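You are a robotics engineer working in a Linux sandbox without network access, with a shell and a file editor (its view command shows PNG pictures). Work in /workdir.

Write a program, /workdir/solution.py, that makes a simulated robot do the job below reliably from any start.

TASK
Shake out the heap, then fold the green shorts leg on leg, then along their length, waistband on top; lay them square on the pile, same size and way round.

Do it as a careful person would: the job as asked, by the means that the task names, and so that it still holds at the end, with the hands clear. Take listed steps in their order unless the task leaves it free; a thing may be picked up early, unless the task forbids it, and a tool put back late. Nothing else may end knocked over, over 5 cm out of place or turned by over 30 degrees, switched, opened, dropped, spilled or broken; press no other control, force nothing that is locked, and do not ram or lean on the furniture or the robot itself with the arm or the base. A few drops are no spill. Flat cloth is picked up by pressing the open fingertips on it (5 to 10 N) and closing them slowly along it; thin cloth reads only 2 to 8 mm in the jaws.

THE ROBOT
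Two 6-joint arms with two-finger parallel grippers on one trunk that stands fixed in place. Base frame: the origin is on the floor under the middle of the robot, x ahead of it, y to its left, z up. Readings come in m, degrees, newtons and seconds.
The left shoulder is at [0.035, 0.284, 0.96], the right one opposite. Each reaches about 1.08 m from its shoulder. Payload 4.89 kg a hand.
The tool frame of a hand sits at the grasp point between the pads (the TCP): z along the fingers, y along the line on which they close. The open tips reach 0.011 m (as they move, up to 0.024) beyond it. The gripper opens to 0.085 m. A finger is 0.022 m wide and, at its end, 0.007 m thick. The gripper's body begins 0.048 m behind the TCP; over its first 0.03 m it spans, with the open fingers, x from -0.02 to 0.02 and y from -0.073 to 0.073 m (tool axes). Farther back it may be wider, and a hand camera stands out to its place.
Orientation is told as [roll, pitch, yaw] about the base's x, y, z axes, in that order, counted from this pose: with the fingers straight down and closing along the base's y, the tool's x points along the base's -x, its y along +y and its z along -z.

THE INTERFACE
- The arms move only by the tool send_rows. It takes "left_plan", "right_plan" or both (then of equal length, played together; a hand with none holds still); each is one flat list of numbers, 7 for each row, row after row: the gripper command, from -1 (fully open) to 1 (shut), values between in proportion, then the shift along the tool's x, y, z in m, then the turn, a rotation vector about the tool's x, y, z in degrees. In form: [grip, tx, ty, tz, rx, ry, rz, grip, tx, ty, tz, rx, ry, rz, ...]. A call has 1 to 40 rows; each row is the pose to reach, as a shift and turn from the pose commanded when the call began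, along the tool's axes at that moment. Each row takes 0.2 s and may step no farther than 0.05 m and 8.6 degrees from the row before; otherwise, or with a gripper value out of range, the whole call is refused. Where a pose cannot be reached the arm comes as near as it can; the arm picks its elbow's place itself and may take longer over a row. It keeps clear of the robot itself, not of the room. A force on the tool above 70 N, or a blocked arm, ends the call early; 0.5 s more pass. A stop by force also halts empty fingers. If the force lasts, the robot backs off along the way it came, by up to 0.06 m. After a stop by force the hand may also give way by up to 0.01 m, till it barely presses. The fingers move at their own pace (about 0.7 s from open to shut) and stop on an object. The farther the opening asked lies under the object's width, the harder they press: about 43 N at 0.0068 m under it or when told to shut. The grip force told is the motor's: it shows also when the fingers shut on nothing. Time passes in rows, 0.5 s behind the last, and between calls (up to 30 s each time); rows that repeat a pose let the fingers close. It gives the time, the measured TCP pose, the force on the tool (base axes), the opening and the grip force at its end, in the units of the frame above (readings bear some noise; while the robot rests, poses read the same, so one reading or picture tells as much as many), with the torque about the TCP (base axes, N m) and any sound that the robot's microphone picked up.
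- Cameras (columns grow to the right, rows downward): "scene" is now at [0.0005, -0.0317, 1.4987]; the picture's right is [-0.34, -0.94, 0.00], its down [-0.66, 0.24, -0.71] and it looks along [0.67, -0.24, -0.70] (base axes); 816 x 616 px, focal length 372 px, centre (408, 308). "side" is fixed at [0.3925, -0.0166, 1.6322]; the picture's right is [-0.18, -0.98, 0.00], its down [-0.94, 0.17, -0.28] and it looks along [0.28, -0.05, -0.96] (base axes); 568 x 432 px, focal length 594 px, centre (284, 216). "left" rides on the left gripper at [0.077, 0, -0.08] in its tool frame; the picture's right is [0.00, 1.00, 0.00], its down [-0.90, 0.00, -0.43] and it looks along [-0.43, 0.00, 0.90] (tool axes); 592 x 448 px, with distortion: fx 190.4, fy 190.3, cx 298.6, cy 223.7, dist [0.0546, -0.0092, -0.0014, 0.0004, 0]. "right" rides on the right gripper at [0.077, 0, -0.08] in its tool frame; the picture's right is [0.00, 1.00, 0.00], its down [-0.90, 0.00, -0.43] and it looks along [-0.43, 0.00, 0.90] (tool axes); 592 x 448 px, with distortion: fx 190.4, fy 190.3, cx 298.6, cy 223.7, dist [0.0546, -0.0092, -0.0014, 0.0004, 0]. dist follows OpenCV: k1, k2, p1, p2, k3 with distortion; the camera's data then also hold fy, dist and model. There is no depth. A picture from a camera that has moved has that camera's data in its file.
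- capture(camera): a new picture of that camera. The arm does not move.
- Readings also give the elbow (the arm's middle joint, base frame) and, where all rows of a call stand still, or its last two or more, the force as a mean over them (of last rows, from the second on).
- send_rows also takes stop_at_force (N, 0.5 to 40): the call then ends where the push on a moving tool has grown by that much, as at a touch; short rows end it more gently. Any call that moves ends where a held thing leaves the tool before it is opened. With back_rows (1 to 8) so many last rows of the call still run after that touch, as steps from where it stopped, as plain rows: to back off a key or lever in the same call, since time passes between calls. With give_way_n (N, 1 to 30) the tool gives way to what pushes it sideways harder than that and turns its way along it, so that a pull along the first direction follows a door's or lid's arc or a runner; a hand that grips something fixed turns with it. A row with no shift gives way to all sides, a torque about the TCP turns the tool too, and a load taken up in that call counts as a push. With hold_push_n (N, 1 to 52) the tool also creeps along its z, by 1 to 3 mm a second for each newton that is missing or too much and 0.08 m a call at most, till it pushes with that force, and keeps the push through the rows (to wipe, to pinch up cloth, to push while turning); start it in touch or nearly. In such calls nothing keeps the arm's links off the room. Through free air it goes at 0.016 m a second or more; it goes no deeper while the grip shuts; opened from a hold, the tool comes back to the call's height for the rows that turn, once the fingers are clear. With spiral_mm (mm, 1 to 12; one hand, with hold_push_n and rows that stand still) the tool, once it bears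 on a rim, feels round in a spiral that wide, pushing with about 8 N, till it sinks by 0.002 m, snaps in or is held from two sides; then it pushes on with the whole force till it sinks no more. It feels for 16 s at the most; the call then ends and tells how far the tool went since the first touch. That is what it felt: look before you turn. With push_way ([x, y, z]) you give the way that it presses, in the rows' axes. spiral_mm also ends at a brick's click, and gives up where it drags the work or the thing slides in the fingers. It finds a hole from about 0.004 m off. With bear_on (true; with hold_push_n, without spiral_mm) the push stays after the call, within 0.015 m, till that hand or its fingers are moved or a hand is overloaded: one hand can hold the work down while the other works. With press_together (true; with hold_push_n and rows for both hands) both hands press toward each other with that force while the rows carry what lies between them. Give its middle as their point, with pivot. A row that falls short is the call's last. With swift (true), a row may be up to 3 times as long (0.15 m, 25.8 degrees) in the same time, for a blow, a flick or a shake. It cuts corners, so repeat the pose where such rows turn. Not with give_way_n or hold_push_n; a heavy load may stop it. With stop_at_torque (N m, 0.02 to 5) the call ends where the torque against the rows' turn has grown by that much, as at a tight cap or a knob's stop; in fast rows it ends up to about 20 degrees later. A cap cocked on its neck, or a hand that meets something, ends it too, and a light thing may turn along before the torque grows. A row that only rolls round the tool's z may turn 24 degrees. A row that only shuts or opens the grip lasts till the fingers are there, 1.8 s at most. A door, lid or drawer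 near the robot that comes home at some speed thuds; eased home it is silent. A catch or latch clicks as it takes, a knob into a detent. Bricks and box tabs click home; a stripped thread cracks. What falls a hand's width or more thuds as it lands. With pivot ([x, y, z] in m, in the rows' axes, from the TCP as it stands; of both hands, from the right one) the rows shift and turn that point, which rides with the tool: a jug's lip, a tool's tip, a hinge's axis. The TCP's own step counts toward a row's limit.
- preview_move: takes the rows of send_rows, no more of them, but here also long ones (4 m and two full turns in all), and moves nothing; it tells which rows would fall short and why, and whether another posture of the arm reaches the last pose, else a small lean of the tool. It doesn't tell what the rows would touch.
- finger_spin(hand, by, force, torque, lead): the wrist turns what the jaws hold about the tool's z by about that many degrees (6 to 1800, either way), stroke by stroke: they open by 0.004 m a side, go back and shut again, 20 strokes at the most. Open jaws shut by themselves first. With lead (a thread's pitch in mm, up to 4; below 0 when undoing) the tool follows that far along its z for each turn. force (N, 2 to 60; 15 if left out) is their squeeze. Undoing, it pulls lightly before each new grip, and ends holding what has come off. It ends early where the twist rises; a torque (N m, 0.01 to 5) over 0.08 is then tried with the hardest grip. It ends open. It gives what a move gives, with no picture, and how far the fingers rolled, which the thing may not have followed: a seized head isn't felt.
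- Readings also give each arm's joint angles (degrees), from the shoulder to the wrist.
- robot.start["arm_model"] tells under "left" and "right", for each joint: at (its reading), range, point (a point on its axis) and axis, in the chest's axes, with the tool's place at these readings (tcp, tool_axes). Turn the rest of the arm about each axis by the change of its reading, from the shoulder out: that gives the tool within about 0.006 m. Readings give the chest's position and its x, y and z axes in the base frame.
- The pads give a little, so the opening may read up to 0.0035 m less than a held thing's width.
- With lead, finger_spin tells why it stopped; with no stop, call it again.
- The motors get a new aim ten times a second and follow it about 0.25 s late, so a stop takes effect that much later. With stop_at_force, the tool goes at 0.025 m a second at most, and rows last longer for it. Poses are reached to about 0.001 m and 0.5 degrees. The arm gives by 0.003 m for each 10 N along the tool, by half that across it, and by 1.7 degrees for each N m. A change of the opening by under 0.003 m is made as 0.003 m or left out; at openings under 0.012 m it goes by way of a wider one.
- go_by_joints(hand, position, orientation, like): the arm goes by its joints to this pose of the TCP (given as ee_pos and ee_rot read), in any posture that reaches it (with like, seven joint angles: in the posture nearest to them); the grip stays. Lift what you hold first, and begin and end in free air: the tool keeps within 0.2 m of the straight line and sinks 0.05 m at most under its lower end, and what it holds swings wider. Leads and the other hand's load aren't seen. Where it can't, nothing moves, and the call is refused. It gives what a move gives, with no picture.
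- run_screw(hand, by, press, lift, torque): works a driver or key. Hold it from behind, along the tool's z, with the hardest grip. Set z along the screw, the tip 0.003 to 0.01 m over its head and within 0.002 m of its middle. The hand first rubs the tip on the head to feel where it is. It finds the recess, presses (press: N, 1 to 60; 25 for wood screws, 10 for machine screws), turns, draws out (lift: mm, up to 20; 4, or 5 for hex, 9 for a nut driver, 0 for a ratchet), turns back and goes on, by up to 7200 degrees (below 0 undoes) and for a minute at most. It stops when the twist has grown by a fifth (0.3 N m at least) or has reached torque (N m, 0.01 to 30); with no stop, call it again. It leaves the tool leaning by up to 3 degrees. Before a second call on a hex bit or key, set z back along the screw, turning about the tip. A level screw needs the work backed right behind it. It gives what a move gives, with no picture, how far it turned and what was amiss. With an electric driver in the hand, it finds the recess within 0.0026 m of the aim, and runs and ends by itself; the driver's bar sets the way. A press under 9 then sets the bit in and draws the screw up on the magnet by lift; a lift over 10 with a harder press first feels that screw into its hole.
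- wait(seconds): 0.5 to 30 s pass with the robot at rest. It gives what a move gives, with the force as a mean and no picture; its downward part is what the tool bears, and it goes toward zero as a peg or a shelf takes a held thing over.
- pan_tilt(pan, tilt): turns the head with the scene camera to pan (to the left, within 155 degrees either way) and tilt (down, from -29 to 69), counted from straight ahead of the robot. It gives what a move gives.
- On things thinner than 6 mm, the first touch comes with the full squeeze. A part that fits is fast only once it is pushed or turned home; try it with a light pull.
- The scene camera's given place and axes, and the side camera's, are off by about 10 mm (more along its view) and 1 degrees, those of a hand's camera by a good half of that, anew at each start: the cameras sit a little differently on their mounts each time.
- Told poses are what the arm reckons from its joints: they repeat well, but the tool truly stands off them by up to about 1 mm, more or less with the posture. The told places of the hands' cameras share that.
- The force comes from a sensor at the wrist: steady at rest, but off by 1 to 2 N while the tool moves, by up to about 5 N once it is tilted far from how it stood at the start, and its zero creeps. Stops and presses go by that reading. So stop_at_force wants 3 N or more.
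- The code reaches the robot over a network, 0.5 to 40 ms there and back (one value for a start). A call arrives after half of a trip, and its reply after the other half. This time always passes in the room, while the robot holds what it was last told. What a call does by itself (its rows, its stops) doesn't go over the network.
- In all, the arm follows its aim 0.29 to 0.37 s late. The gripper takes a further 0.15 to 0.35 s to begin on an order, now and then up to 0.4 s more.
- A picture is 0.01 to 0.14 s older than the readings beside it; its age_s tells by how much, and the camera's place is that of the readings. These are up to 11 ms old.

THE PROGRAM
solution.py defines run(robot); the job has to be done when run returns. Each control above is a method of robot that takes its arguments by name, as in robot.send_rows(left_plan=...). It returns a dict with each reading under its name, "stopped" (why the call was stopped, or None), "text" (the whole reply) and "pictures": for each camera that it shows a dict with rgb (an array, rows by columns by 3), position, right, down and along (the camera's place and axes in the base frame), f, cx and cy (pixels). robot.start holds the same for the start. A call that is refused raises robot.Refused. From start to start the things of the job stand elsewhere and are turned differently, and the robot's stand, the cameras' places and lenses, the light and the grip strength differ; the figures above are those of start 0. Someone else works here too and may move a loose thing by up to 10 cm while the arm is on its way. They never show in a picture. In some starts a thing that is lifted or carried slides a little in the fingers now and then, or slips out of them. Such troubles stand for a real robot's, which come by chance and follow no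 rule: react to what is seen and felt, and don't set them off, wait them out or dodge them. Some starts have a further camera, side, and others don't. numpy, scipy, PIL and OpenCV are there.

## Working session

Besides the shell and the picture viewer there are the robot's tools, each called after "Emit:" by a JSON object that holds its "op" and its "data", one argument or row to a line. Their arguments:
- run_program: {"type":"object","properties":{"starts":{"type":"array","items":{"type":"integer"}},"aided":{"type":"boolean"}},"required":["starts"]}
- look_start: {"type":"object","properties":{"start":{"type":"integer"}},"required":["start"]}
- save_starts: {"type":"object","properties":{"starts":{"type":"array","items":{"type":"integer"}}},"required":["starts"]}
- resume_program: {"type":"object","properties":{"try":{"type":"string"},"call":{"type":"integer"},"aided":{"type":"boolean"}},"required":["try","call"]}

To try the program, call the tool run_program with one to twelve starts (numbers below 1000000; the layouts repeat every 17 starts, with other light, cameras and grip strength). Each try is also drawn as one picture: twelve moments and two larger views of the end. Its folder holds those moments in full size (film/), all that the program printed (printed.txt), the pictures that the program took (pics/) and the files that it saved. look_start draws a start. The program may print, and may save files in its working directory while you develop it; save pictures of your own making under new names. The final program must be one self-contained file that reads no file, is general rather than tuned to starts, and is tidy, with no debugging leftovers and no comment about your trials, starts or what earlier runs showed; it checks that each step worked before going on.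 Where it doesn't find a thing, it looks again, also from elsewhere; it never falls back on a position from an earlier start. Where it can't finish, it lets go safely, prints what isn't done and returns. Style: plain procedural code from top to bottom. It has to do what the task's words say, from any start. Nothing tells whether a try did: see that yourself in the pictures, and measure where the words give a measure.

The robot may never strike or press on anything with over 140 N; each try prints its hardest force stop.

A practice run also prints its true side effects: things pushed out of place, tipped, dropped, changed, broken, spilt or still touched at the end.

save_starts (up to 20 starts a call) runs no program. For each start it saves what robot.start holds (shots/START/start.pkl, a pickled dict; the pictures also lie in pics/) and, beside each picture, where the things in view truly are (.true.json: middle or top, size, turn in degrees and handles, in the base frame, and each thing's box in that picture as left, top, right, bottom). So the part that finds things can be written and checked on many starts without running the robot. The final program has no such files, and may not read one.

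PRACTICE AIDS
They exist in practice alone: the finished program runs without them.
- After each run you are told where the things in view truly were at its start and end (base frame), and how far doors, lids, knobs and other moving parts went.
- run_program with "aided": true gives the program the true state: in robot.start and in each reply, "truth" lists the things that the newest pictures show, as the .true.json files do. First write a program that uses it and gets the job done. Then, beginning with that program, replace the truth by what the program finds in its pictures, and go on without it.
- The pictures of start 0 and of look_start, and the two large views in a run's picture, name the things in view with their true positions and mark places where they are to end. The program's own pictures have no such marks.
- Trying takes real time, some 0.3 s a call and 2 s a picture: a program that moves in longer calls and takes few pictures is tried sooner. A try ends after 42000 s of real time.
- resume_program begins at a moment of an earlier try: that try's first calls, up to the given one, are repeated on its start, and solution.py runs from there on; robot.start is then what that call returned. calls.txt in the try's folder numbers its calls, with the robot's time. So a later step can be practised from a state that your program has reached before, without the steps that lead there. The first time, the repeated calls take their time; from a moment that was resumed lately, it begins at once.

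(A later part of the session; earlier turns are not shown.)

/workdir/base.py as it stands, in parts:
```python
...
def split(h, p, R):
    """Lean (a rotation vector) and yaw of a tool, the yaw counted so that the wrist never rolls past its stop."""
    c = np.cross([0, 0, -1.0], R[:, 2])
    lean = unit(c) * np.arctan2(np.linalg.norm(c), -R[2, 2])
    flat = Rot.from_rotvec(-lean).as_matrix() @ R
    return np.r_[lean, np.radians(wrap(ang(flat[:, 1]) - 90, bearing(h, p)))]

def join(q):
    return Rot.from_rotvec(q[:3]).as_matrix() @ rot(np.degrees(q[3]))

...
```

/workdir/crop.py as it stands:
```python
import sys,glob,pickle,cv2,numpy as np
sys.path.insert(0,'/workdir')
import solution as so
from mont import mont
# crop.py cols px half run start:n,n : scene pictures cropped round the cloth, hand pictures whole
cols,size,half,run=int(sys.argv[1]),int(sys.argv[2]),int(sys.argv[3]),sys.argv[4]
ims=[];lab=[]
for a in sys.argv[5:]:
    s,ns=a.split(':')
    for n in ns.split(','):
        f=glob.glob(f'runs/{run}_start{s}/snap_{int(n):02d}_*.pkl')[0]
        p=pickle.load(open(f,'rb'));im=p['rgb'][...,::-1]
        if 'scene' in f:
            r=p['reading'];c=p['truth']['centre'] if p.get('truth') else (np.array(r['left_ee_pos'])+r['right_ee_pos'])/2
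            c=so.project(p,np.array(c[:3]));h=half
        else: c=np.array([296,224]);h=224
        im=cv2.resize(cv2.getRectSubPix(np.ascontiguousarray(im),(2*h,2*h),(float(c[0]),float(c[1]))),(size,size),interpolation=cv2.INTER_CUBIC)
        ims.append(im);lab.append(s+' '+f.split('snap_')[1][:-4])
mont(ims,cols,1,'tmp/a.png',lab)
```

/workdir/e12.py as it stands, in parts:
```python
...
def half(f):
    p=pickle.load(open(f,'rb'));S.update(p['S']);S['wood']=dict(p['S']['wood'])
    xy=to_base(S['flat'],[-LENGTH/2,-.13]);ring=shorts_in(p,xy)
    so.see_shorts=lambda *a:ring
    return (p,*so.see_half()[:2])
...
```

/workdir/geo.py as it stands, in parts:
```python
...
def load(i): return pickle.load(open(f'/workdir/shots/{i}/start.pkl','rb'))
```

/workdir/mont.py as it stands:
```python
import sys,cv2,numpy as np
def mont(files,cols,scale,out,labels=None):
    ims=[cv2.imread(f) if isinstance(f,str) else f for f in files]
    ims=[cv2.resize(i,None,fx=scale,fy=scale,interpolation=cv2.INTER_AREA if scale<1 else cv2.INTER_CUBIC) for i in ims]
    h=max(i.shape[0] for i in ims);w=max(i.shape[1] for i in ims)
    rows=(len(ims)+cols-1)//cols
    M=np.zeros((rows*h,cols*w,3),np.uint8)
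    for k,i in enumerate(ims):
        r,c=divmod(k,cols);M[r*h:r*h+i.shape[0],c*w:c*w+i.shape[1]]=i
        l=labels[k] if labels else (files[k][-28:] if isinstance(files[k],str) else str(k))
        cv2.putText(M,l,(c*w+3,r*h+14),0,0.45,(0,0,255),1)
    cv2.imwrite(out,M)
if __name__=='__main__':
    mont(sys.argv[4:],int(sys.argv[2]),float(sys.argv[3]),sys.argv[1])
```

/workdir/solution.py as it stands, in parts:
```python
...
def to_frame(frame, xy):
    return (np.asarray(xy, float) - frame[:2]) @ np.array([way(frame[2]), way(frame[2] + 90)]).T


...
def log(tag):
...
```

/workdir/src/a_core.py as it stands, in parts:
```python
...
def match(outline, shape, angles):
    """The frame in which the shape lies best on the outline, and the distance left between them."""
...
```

View /workdir/tmp/a.png

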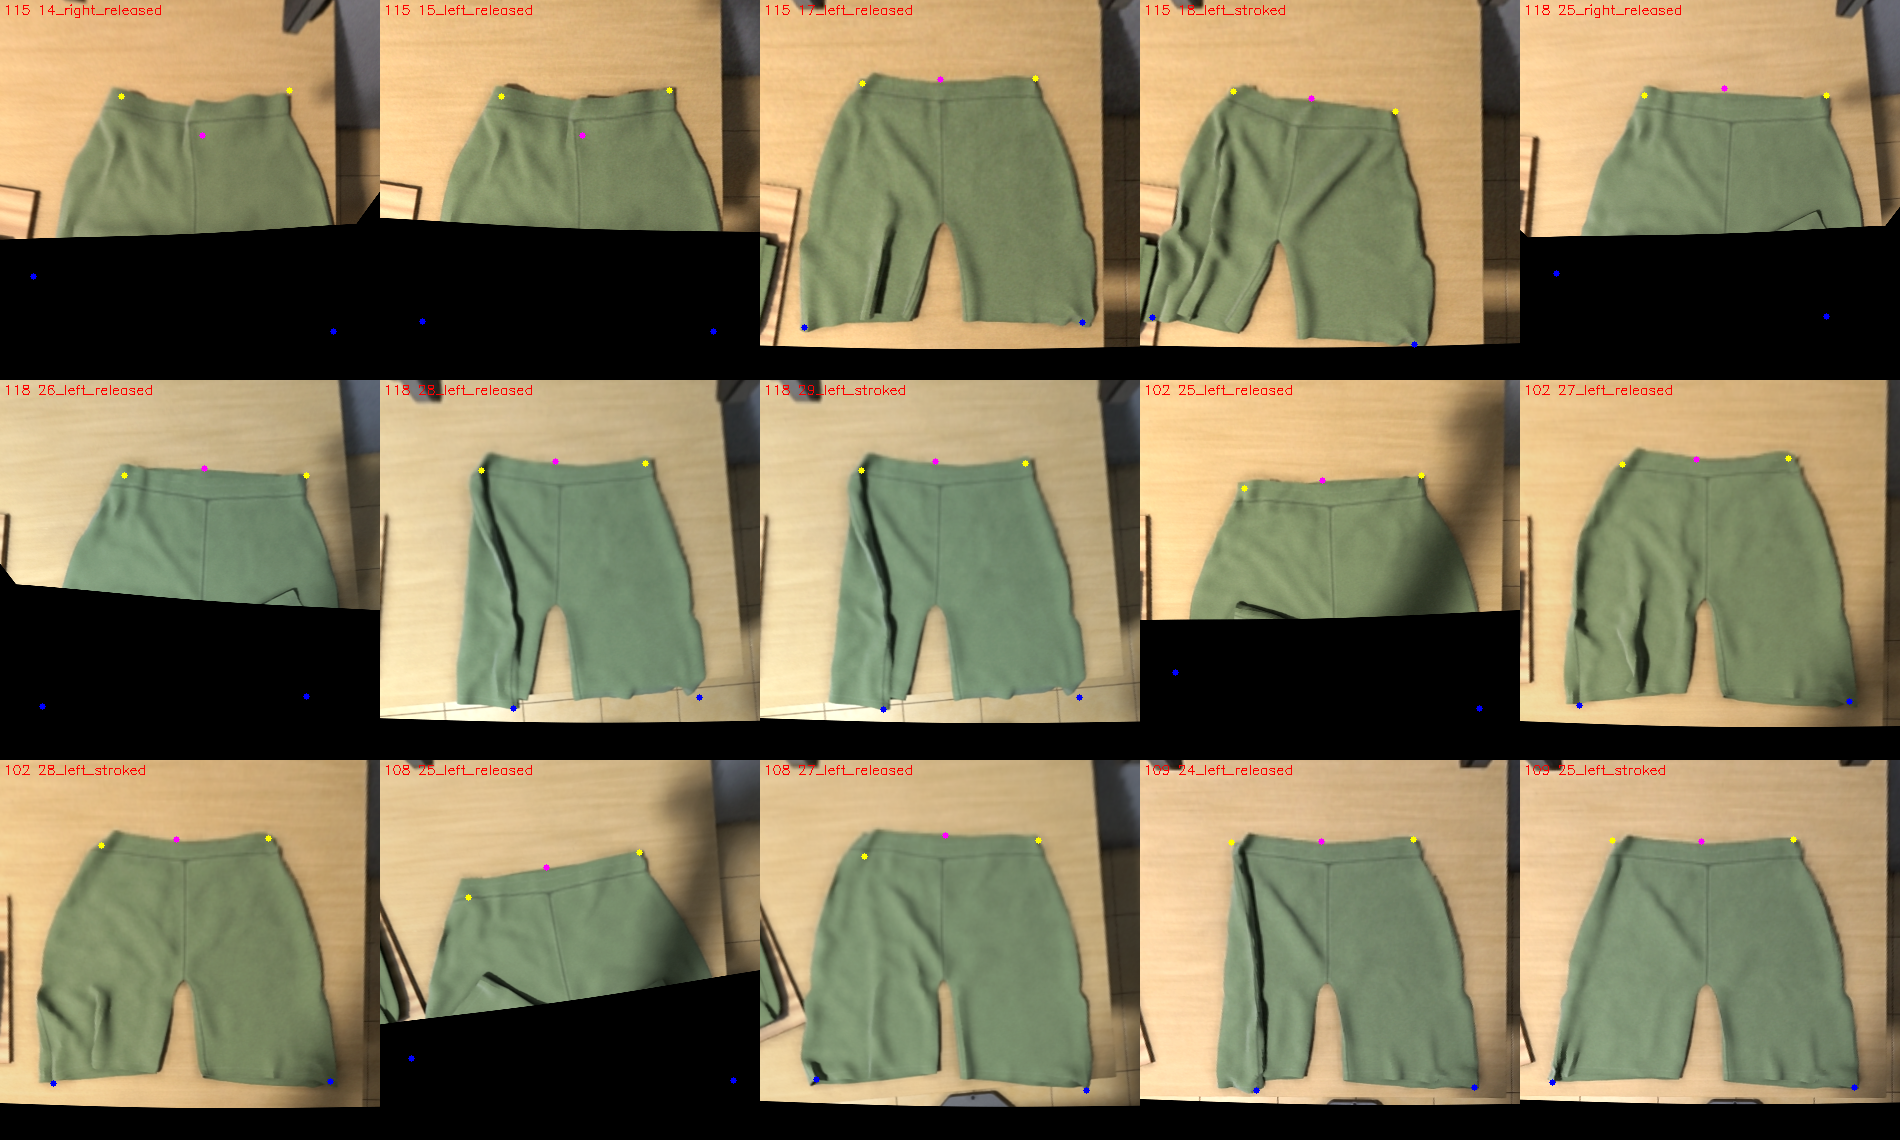

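```bash
cd /workdir && sed -i "s/S\['wood'\]=dict(p\['S'\]\['wood'\])/S['wood']=dict(p['S']['wood']);p=analyse(p,f.split('_')[3])/" e12.py && python e12.py 021:102:30,31,32,33 021:103:20,21,22,23 021:105:23,24,25,26 021:108:29,30,31,32 021:109:27,28,29,30 021:110:22,23,24,25 021:111:20,21,22,23 020:85:20,24 020:92:20 020:99:20 > /dev/null
```

```text
(no output)
```

View /workdir/tmp/a.png

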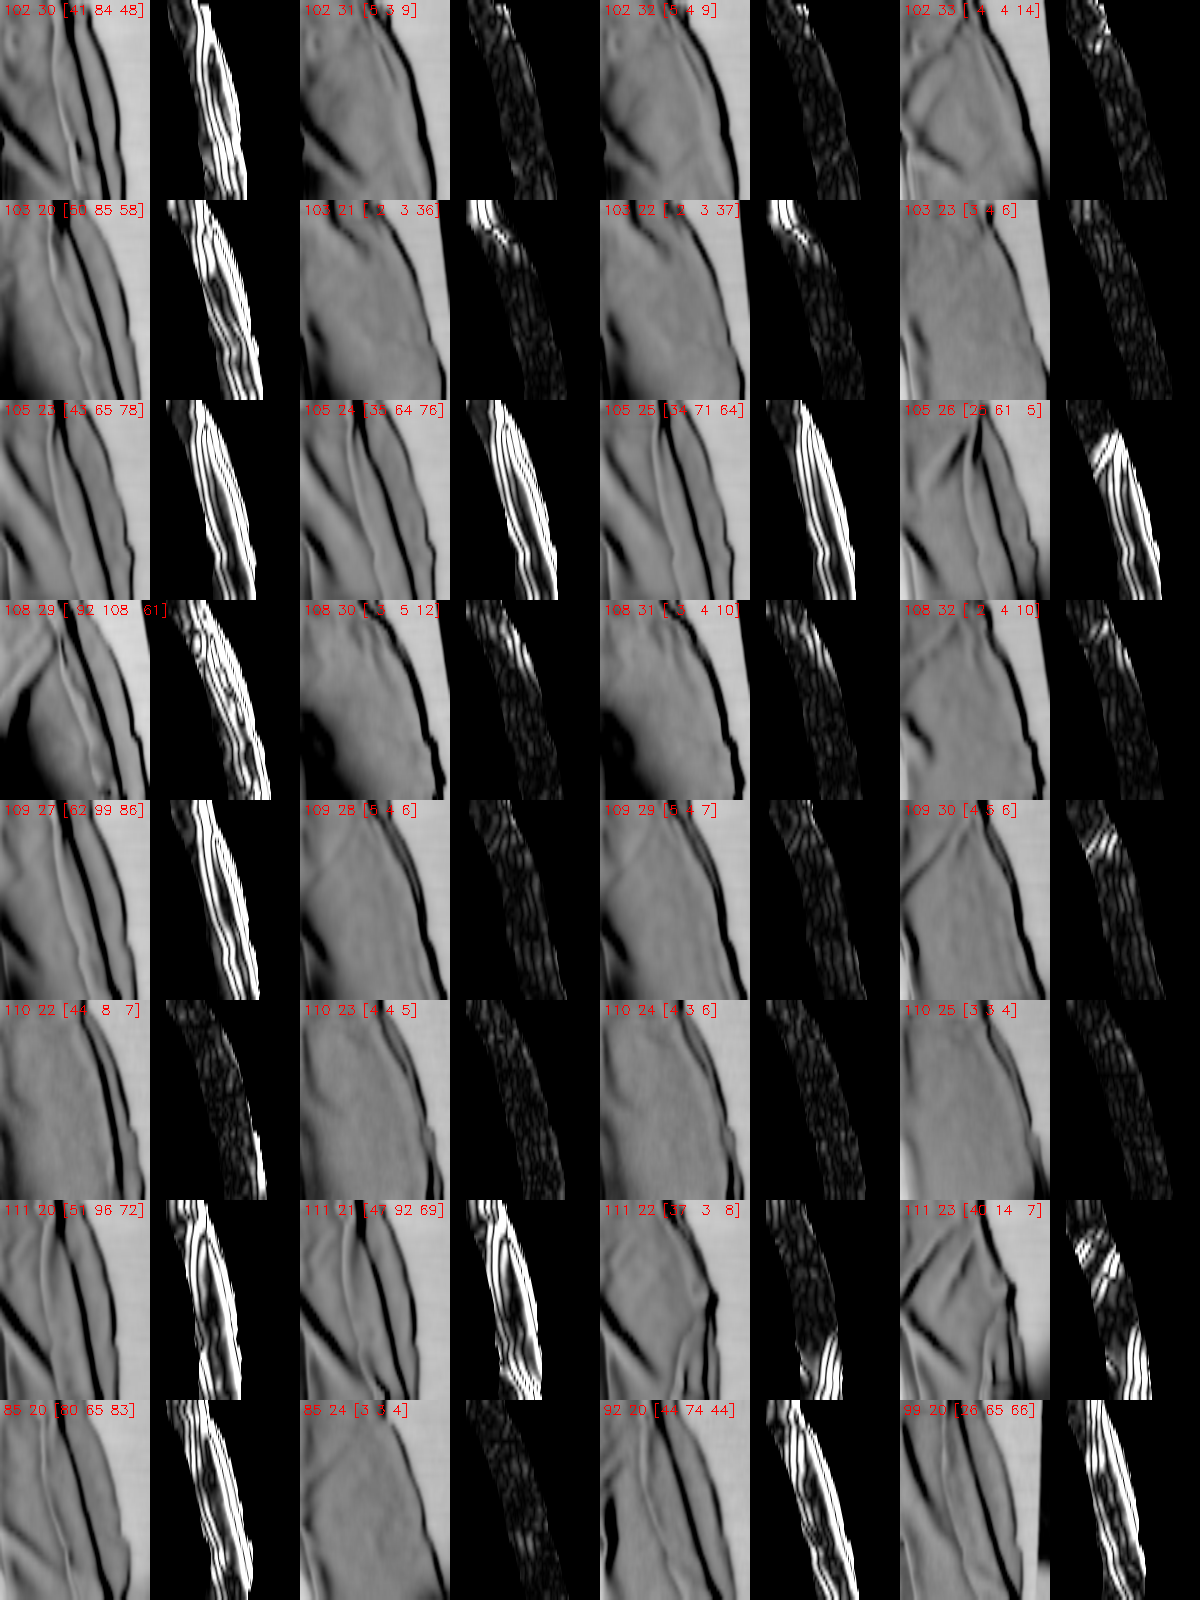

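```bash
cd /workdir && ls runs/021_start109/film runs/021_start109/pics | head -30; python crop.py 4 460 75 021 102:40 103:30 108:40 109:37 110:32 111:30 105:33 && cp tmp/a.png tmp/b.png; grep -A1 "see stacked" runs/02[01]_start*/log.txt | grep -o "top [0-9.]*"
```

```text
runs/021_start109/film:
00_0s.png
01_23s.png
02_53s.png
03_70s.png
04_90s.png
05_116s.png
06_136s.png
07_167s.png
08_206s.png
09_246s.png
10_306s.png
11_346s.png

runs/021_start109/pics:
000_left.json
000_left.png
000_right.json
000_right.png
000_scene.json
000_scene.png
000_side.json
000_side.png
003_left.json
003_left.png
004_right.json
004_right.png
005_scene.json
005_scene.png
013_left.json
top 0.825
top 0.816
top 0.827
top 0.835
top 0.821
top 0.817
top 0.822
top 0.827
top 0.826
top 0.826
top 0.815
top 0.829
```

View /workdir/tmp/b.png

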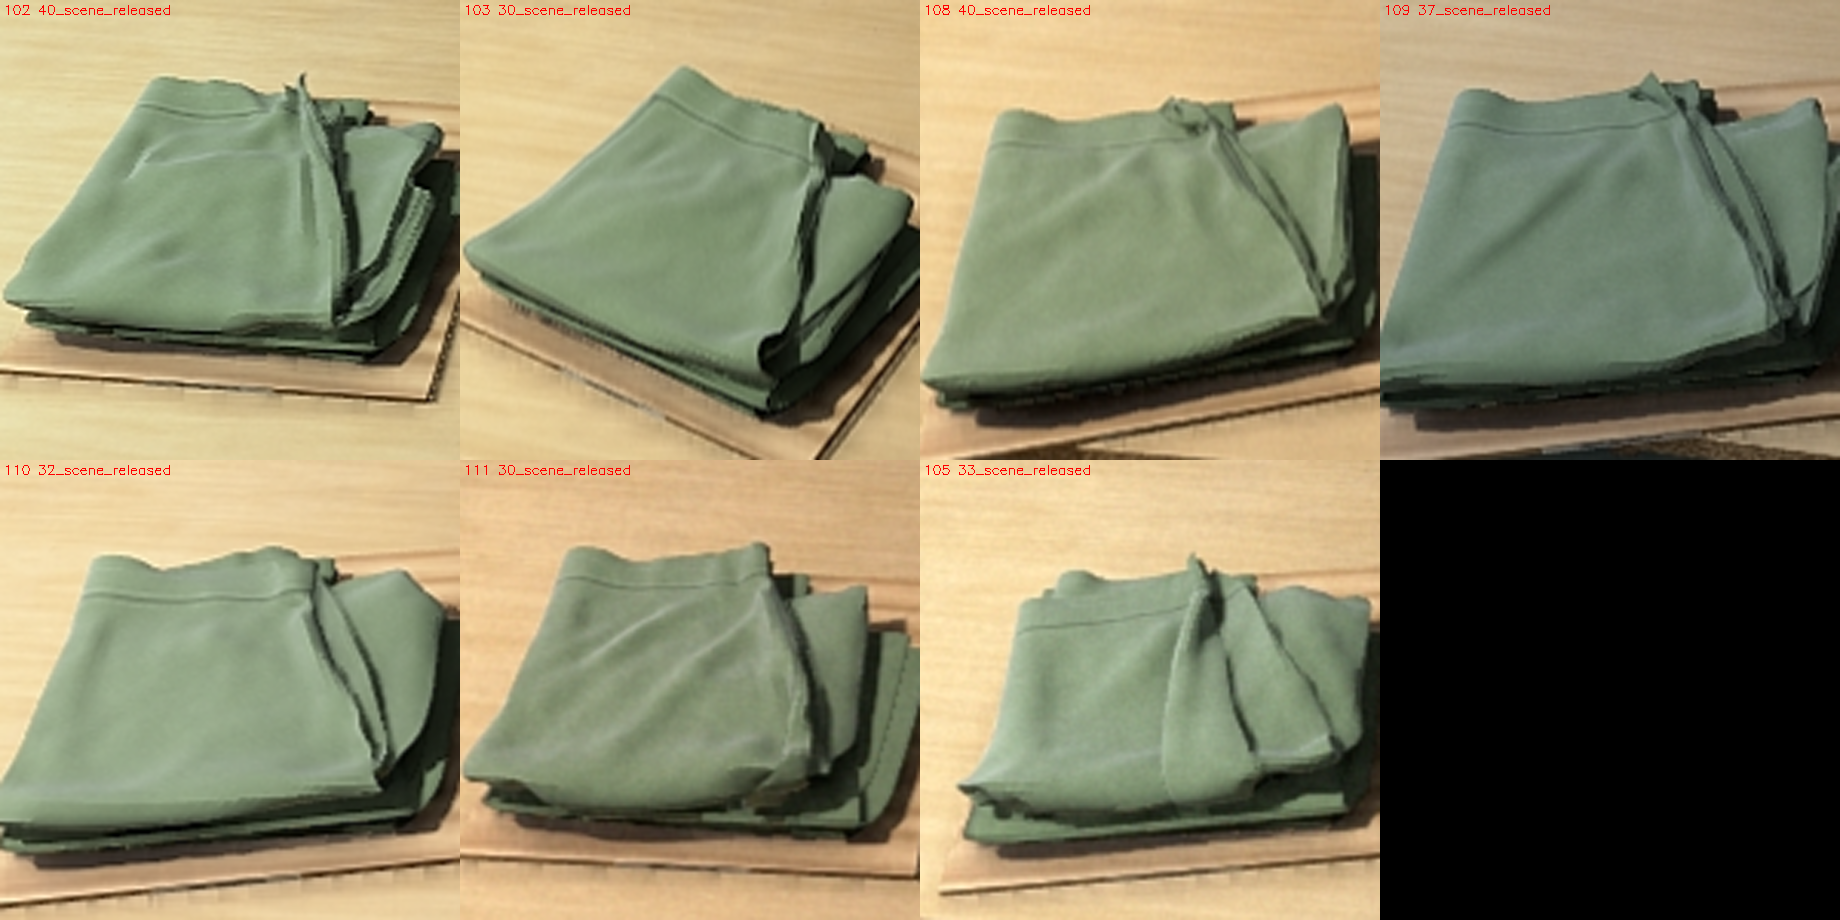

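```bash
cd /workdir && python - <<'EOF'
import pickle,glob,json
p=pickle.load(open(glob.glob('runs/021_start109/snap_36_*')[0],'rb'))
print(p['truth'])
EOF
ls runs/021_start109/pics | tail -8; cat shots/7/pics/000_scene.true.json | head -c 1800; cat e9.py
```

```text
{'name': 'green hiking shorts', 'centre': [0.563, 0.408, 0.792], 'corners': [[0.42, 0.509, 0.791], [0.483, 0.256, 0.804], [0.699, 0.295, 0.802], [0.662, 0.576, 0.795]], 'top_z': 0.826, 'own_corners': [[0.663, 0.277, 0.787], [0.693, 0.291, 0.79], [0.715, 0.4, 0.783], [0.687, 0.42, 0.826]], 'lies_open': 0.3, 'neck': [0.662, 0.576, 0.795]}
177_left.json
177_left.png
178_scene.json
178_scene.png
180_left.json
180_left.png
187_left.json
187_left.png
{"time_s": 0.0, "things": [{"name": "green hiking shorts", "centre": [0.694, 0.039, 0.773], "corners": [[0.579, -0.02, 0.743], [0.73, -0.091, 0.748], [0.828, 0.011, 0.75], [0.701, 0.169, 0.742]], "top_z": 0.859, "own_corners": [[0.646, 0.038, 0.741], [0.679, -0.075, 0.741], [0.788, -0.062, 0.745], [0.778, 0.088, 0.743]], "lies_open": 0.19, "neck": [0.733, -0.03, 0.741], "box": [354, 292, 444, 357]}, {"name": "folded green shorts", "centre": [0.672, 0.459, 0.773], "size": [0.317, 0.278, 0.016], "yaw": -71.0, "tilt": 0, "foot_top_z": [0.765, 0.781], "box": [185, 290, 304, 372]}, {"name": "folded green shorts", "centre": [0.66, 0.469, 0.757], "size": [0.317, 0.278, 0.016], "yaw": -74.0, "tilt": 0, "foot_top_z": [0.746, 0.767], "box": [183, 293, 299, 373]}, {"name": "pile board", "centre": [0.674, 0.466, 0.744], "size": [0.34, 0.32, 0.009], "yaw": -72.0, "tilt": 0, "foot_top_z": [0.74, 0.749], "box": [179, 282, 316, 390]}]}import sys,glob,pickle,cv2,numpy as np
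sys.path.insert(0,'/workdir')
import solution as so
from mont import mont
# waist close-ups
ims=[];lab=[]
run=sys.argv[1]
for a in sys.argv[2:]:
  s,ns=a.split(':')
  for n in ns.split(','):
    f=glob.glob(f'runs/{run}_start{s}/snap_{int(n):02d}_*.pkl')[0]
    p=pickle.load(open(f,'rb'));so.S.update(p['S']);p=so.analyse(p,f.split('_')[3])
    W=np.array(p['truth']['own_corners'])[2:,:2];W=W[np.argsort(-W[:,1])];fr=so.waist_frame(W)
    xy=so.to_base(fr,np.stack(np.meshgrid(np.linspace(.04,-.14,234),np.linspace(.24,-.24,624),indexing='ij'),-1))
    im=so.sample(p,'rgb',xy,.745)[...,::-1].astype(np.float32);g=np.median(im[so.sample(p,'green',xy,.745)>.5])
    ims.append(np.clip((im/g-.45)*230,0,255).astype(np.uint8));lab.append('%s %s %.3f'%(s,n,np.linalg.norm(W[0]-W[1])))
mont(ims,3,1,'tmp/a.png',lab)
```

```bash
cd /workdir && cat > st.py <<'EOF'
import sys,glob,pickle,numpy as np
import solution as so
np.set_printoptions(linewidth=200)
# st.py run starts : true corners of the stacked shorts in the pile's frame (mm)
for s in sys.argv[2].split(','):
    L=open(f'runs/{sys.argv[1]}_start{s}/log.txt').read().split('\n');n=None
    for i,l in enumerate(L):
        if l.startswith('    snap'): n=int(l.split()[1])
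        if l.startswith('[see stacked'):
            p=pickle.load(open(glob.glob(f'runs/{sys.argv[1]}_start{s}/snap_{n-1:02d}_*')[0],'rb'));t=p['truth'];f=p['S']['pile']
            g=lambda P:' '.join('(%4d %4d %2d)'%(*(so.to_frame(f,q[:2])*1000).round(),round((q[2]-.781)*1000)) for q in P)
            print(s,n-1,'C',g(t['corners']),'H',g(t['own_corners'][:2]),'W',g(t['own_corners'][2:]),'N',g([t['neck']]),'M',g([t['centre']]),'top',round((t['top_z']-.781)*1000))
EOF
python st.py 021 102,103,105,108,109,110,111; python tv.py 4 460 021 102:39p 103:29p 108:39p 109:36p 110:31p 111:29p 109:33p 110:28p
```

```text
102 39 C (  -5    3 24) (   4 -263 18) ( 222 -264  7) ( 242   17 18) H ( 148 -246  9) ( 222 -264  7) W ( 238 -170  6) ( 250 -124 21) N ( 241   17  8) M ( 110 -119 13) top 36
103 29 C (   5 -274 19) ( 199 -273 11) ( 254   11  8) (   3   10 22) H ( 203 -239  4) ( 199 -273 11) W ( 261 -142  4) ( 231 -163 31) N ( 249   -5 29) M ( 112 -125 12) top 41
105 32 C (  15    2 34) (  11 -269 44) ( 215 -290 -5) ( 257  -11  7) H ( 214 -276 -2) ( 155 -245  1) W ( 238 -133 41) ( 233 -186  7) N ( 257  -11  7) M ( 114 -130 14) top 46
108 39 C (   2    8 21) (  -1 -261 16) ( 220 -280 15) ( 252    3 11) H ( 192 -259  3) ( 218 -274  4) W ( 255 -162  5) ( 211 -148 45) N ( 253    0 21) M ( 115 -126 11) top 45
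109 36 C (  -1    8 10) (  -4 -253 23) ( 215 -270 21) ( 250   11 14) H ( 175 -279  6) ( 208 -273  9) W ( 257 -173  2) ( 235 -146 45) N ( 250   11 14) M ( 112 -126 11) top 45
110 31 C (   6    3 22) (  -1 -259 20) ( 202 -271  2) ( 252    3 15) H ( 190 -217  1) ( 193 -261  1) W ( 263 -159  2) ( 232 -170 29) N ( 250    0 25) M ( 119 -126 11) top 34
111 29 C (  -7    5 27) (  16 -249 26) ( 230 -241 14) ( 252   31  8) H ( 106 -173  2) ( 227 -235  3) W ( 266 -151  5) ( 264 -146 28) N ( 251   29 18) M ( 114 -110 13) top 48
```

View /workdir/tmp/a.png

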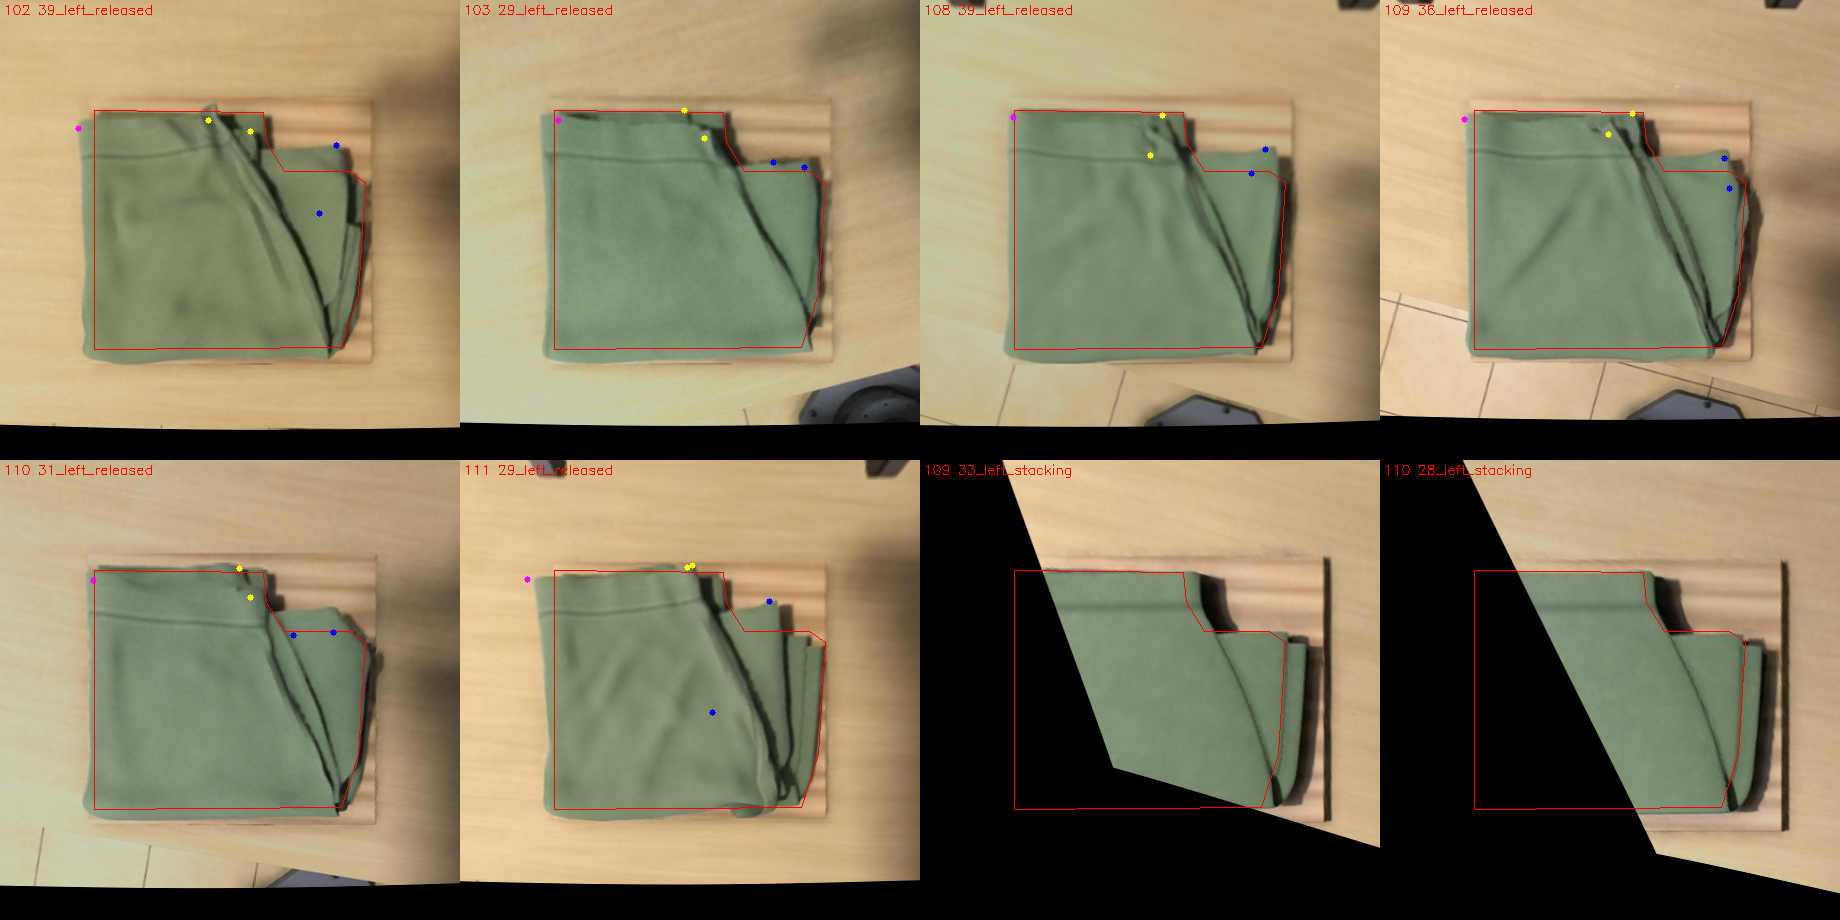

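```bash
cd /workdir && python - <<'EOF'
import re,collections
tot=collections.defaultdict(lambda:[0,0,0])
for s in (102,103,105,108,109,110,111):
    pr=pt=0;prev='start'
    for l in open(f'runs/021_start{s}/log.txt'):
        m=re.match(r'\[(\w+ ?[a-z]*).*\] real (\d+) t ([\d.]+)',l)
        if m:
            k=m[1].strip();r,t=float(m[2]),float(m[3]);a=tot[k];a[0]+=1;a[1]+=r-pr;a[2]+=t-pt;pr,pt=r,t
for k,a in sorted(tot.items(),key=lambda x:-x[1][1])[:20]: print('%-16s n %4.1f real %5.0f sim %5.1f  each %4.0f %4.1f rate %3.0f'%(k,a[0]/7,a[1]/7,a[2]/7,a[1]/a[0],a[2]/a[0],a[1]/max(a[2],.1)))
EOF
sed -n 53,56p runs/021_start102/calls.txt; grep -E "^\[(at|pinched)" runs/021_start103/log.txt | cut -c1-190
```

```text
pinched          n  7.7 real  1640 sim  40.9  each  213  5.3 rate  40
at               n  7.7 real  1028 sim  47.0  each  133  6.1 rate  22
shaken           n  5.4 real  1002 sim  27.6  each  185  5.1 rate  36
released         n  6.4 real   650 sim  24.6  each  101  3.8 rate  26
stop stopped     n  3.7 real   555 sim  27.8  each  150  7.5 rate  20
stretched        n  3.9 real   394 sim  11.9  each  102  3.1 rate  33
spread           n  1.9 real   330 sim   8.9  each  178  4.8 rate  37
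on pile          n  1.0 real   234 sim   7.3  each  234  7.3 rate  32
smoothed         n  1.0 real   198 sim   6.7  each  198  6.7 rate  30
see spread       n  1.9 real   178 sim   5.2  each   96  2.8 rate  34
stroked right    n  3.0 real   155 sim  17.6  each   52  5.9 rate   9
folded           n  1.0 real   145 sim   4.7  each  145  4.7 rate  31
pushed           n  2.9 real   129 sim  30.5  each   45 10.7 rate   4
pile             n  8.1 real   119 sim  36.3  each   15  4.5 rate   3
see half         n  5.0 real    67 sim  17.0  each   13  3.4 rate   4
stroked left     n  0.6 real    29 sim   3.4  each   51  5.9 rate   9
corners          n  2.3 real    13 sim   4.8  each    6  2.1 rate   3
see flat         n  1.3 real    13 sim   4.4  each   10  3.4 rate   3
see heap         n  1.3 real    12 sim   4.1  each    9  3.2 rate   3
see stacked      n  1.0 real    11 sim   3.6  each   11  3.6 rate   3
53 115.5 s send_rows
54 117.5 s send_rows
55 125.3 s send_rows
56 126.9 s send_rows
[at] real 220 t 52.5 | l [0.804, 0.099, 0.766, 63.602, -0.8, -1.836] f [-0.1, -0.1, 2.3] w 0.0503 | r [0.519, -0.301, 1.1, 45.2, -0.0, 0.141] f [-0.4, -0.4, 0.4] w 0.0850
[pinched] real 542 t 59.5 | l [0.805, 0.099, 0.769, 63.407, -0.538, -1.967] f [-2.0, 0.9, 7.0] w 0.0066 | r [0.519, -0.301, 1.1, 45.2, -0.0, 0.141] f [-0.3, -0.3, 0.6] w 0.0850
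[at] real 1044 t 75.6 | l [0.729, 0.429, 1.074, -49.855, 0.108, -19.964] f [0.9, -0.6, -1.7] w 0.0051 | r [0.724, 0.113, 0.766, 77.803, -0.227, -1.997] f [0.5, 0.6, 2.4] w 0.0503
[pinched] real 1144 t 78.5 | l [0.729, 0.429, 1.074, -49.855, 0.108, -19.964] f [0.8, -0.4, -1.7] w 0.0051 | r [0.724, 0.113, 0.768, 77.903, -0.182, -1.802] f [1.0, 0.0, 7.9] w 0.0082
[at] real 1886 t 96.8 | l [0.653, 0.28, 0.765, 113.7, 0.844, -1.923] f [0.2, -0.2, 1.6] w 0.0503 | r [0.734, -0.185, 1.135, -69.951, -5.021, 19.356] f [-0.2, 1.1, -1.1] w 0.0023
[pinched] real 2237 t 104.4 | l [0.654, 0.28, 0.766, 114.102, 1.03, -2.059] f [1.0, 0.1, 7.1] w 0.0062 | r [0.734, -0.185, 1.135, -69.951, -5.021, 19.356] f [-0.6, 1.2, -0.9] w 0.0023
[at] real 3171 t 138.6 | l [0.867, 0.364, 0.765, -32.8, -1.933, 1.246] f [0.4, -0.3, 1.6] w 0.0445 | r [0.904, 0.032, 0.767, 47.168, 12.379, 13.069] f [0.6, -1.1, 3.8] w 0.0449
[pinched] real 3511 t 146.4 | l [0.866, 0.361, 0.767, -32.793, -1.616, 0.446] f [0.4, -7.9, 6.9] w 0.0047 | r [0.903, 0.037, 0.769, 47.583, 12.325, 14.204] f [-1.3, 7.3, 9.1] w 0.0059
[at] real 4230 t 173.7 | l [0.952, 0.279, 0.768, -45.223, 17.965, -18.238] f [0.6, 0.8, -0.5] w 0.0425 | r [0.546, 0.42, 0.768, 85.033, 3.366, 36.747] f [-0.2, 0.8, 3.0] w 0.0417
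[pinched] real 4501 t 181.1 | l [0.953, 0.278, 0.768, -45.4, 18.045, -18.299] f [-2.9, -1.5, 7.6] w 0.0043 | r [0.546, 0.423, 0.769, 85.2, 3.121, 37.169] f [-0.2, 0.2, 9.3] w 0.0023
[at] real 5066 t 249.1 | l [0.712, 0.118, 0.763, -97.613, -2.111, -15.053] f [0.7, -0.3, 0.9] w 0.0722 | r [0.688, -0.076, 0.763, 82.6, 1.983, 15.272] f [-0.1, 0.2, 1.8] w 0.0725
[pinched] real 5288 t 254.9 | l [0.714, 0.118, 0.769, -97.521, -1.382, -14.948] f [3.0, 0.1, 11.0] w 0.0129 | r [0.687, -0.076, 0.77, 82.8, 1.955, 15.477] f [-3.6, 1.4, 11.5] w 0.0097
```

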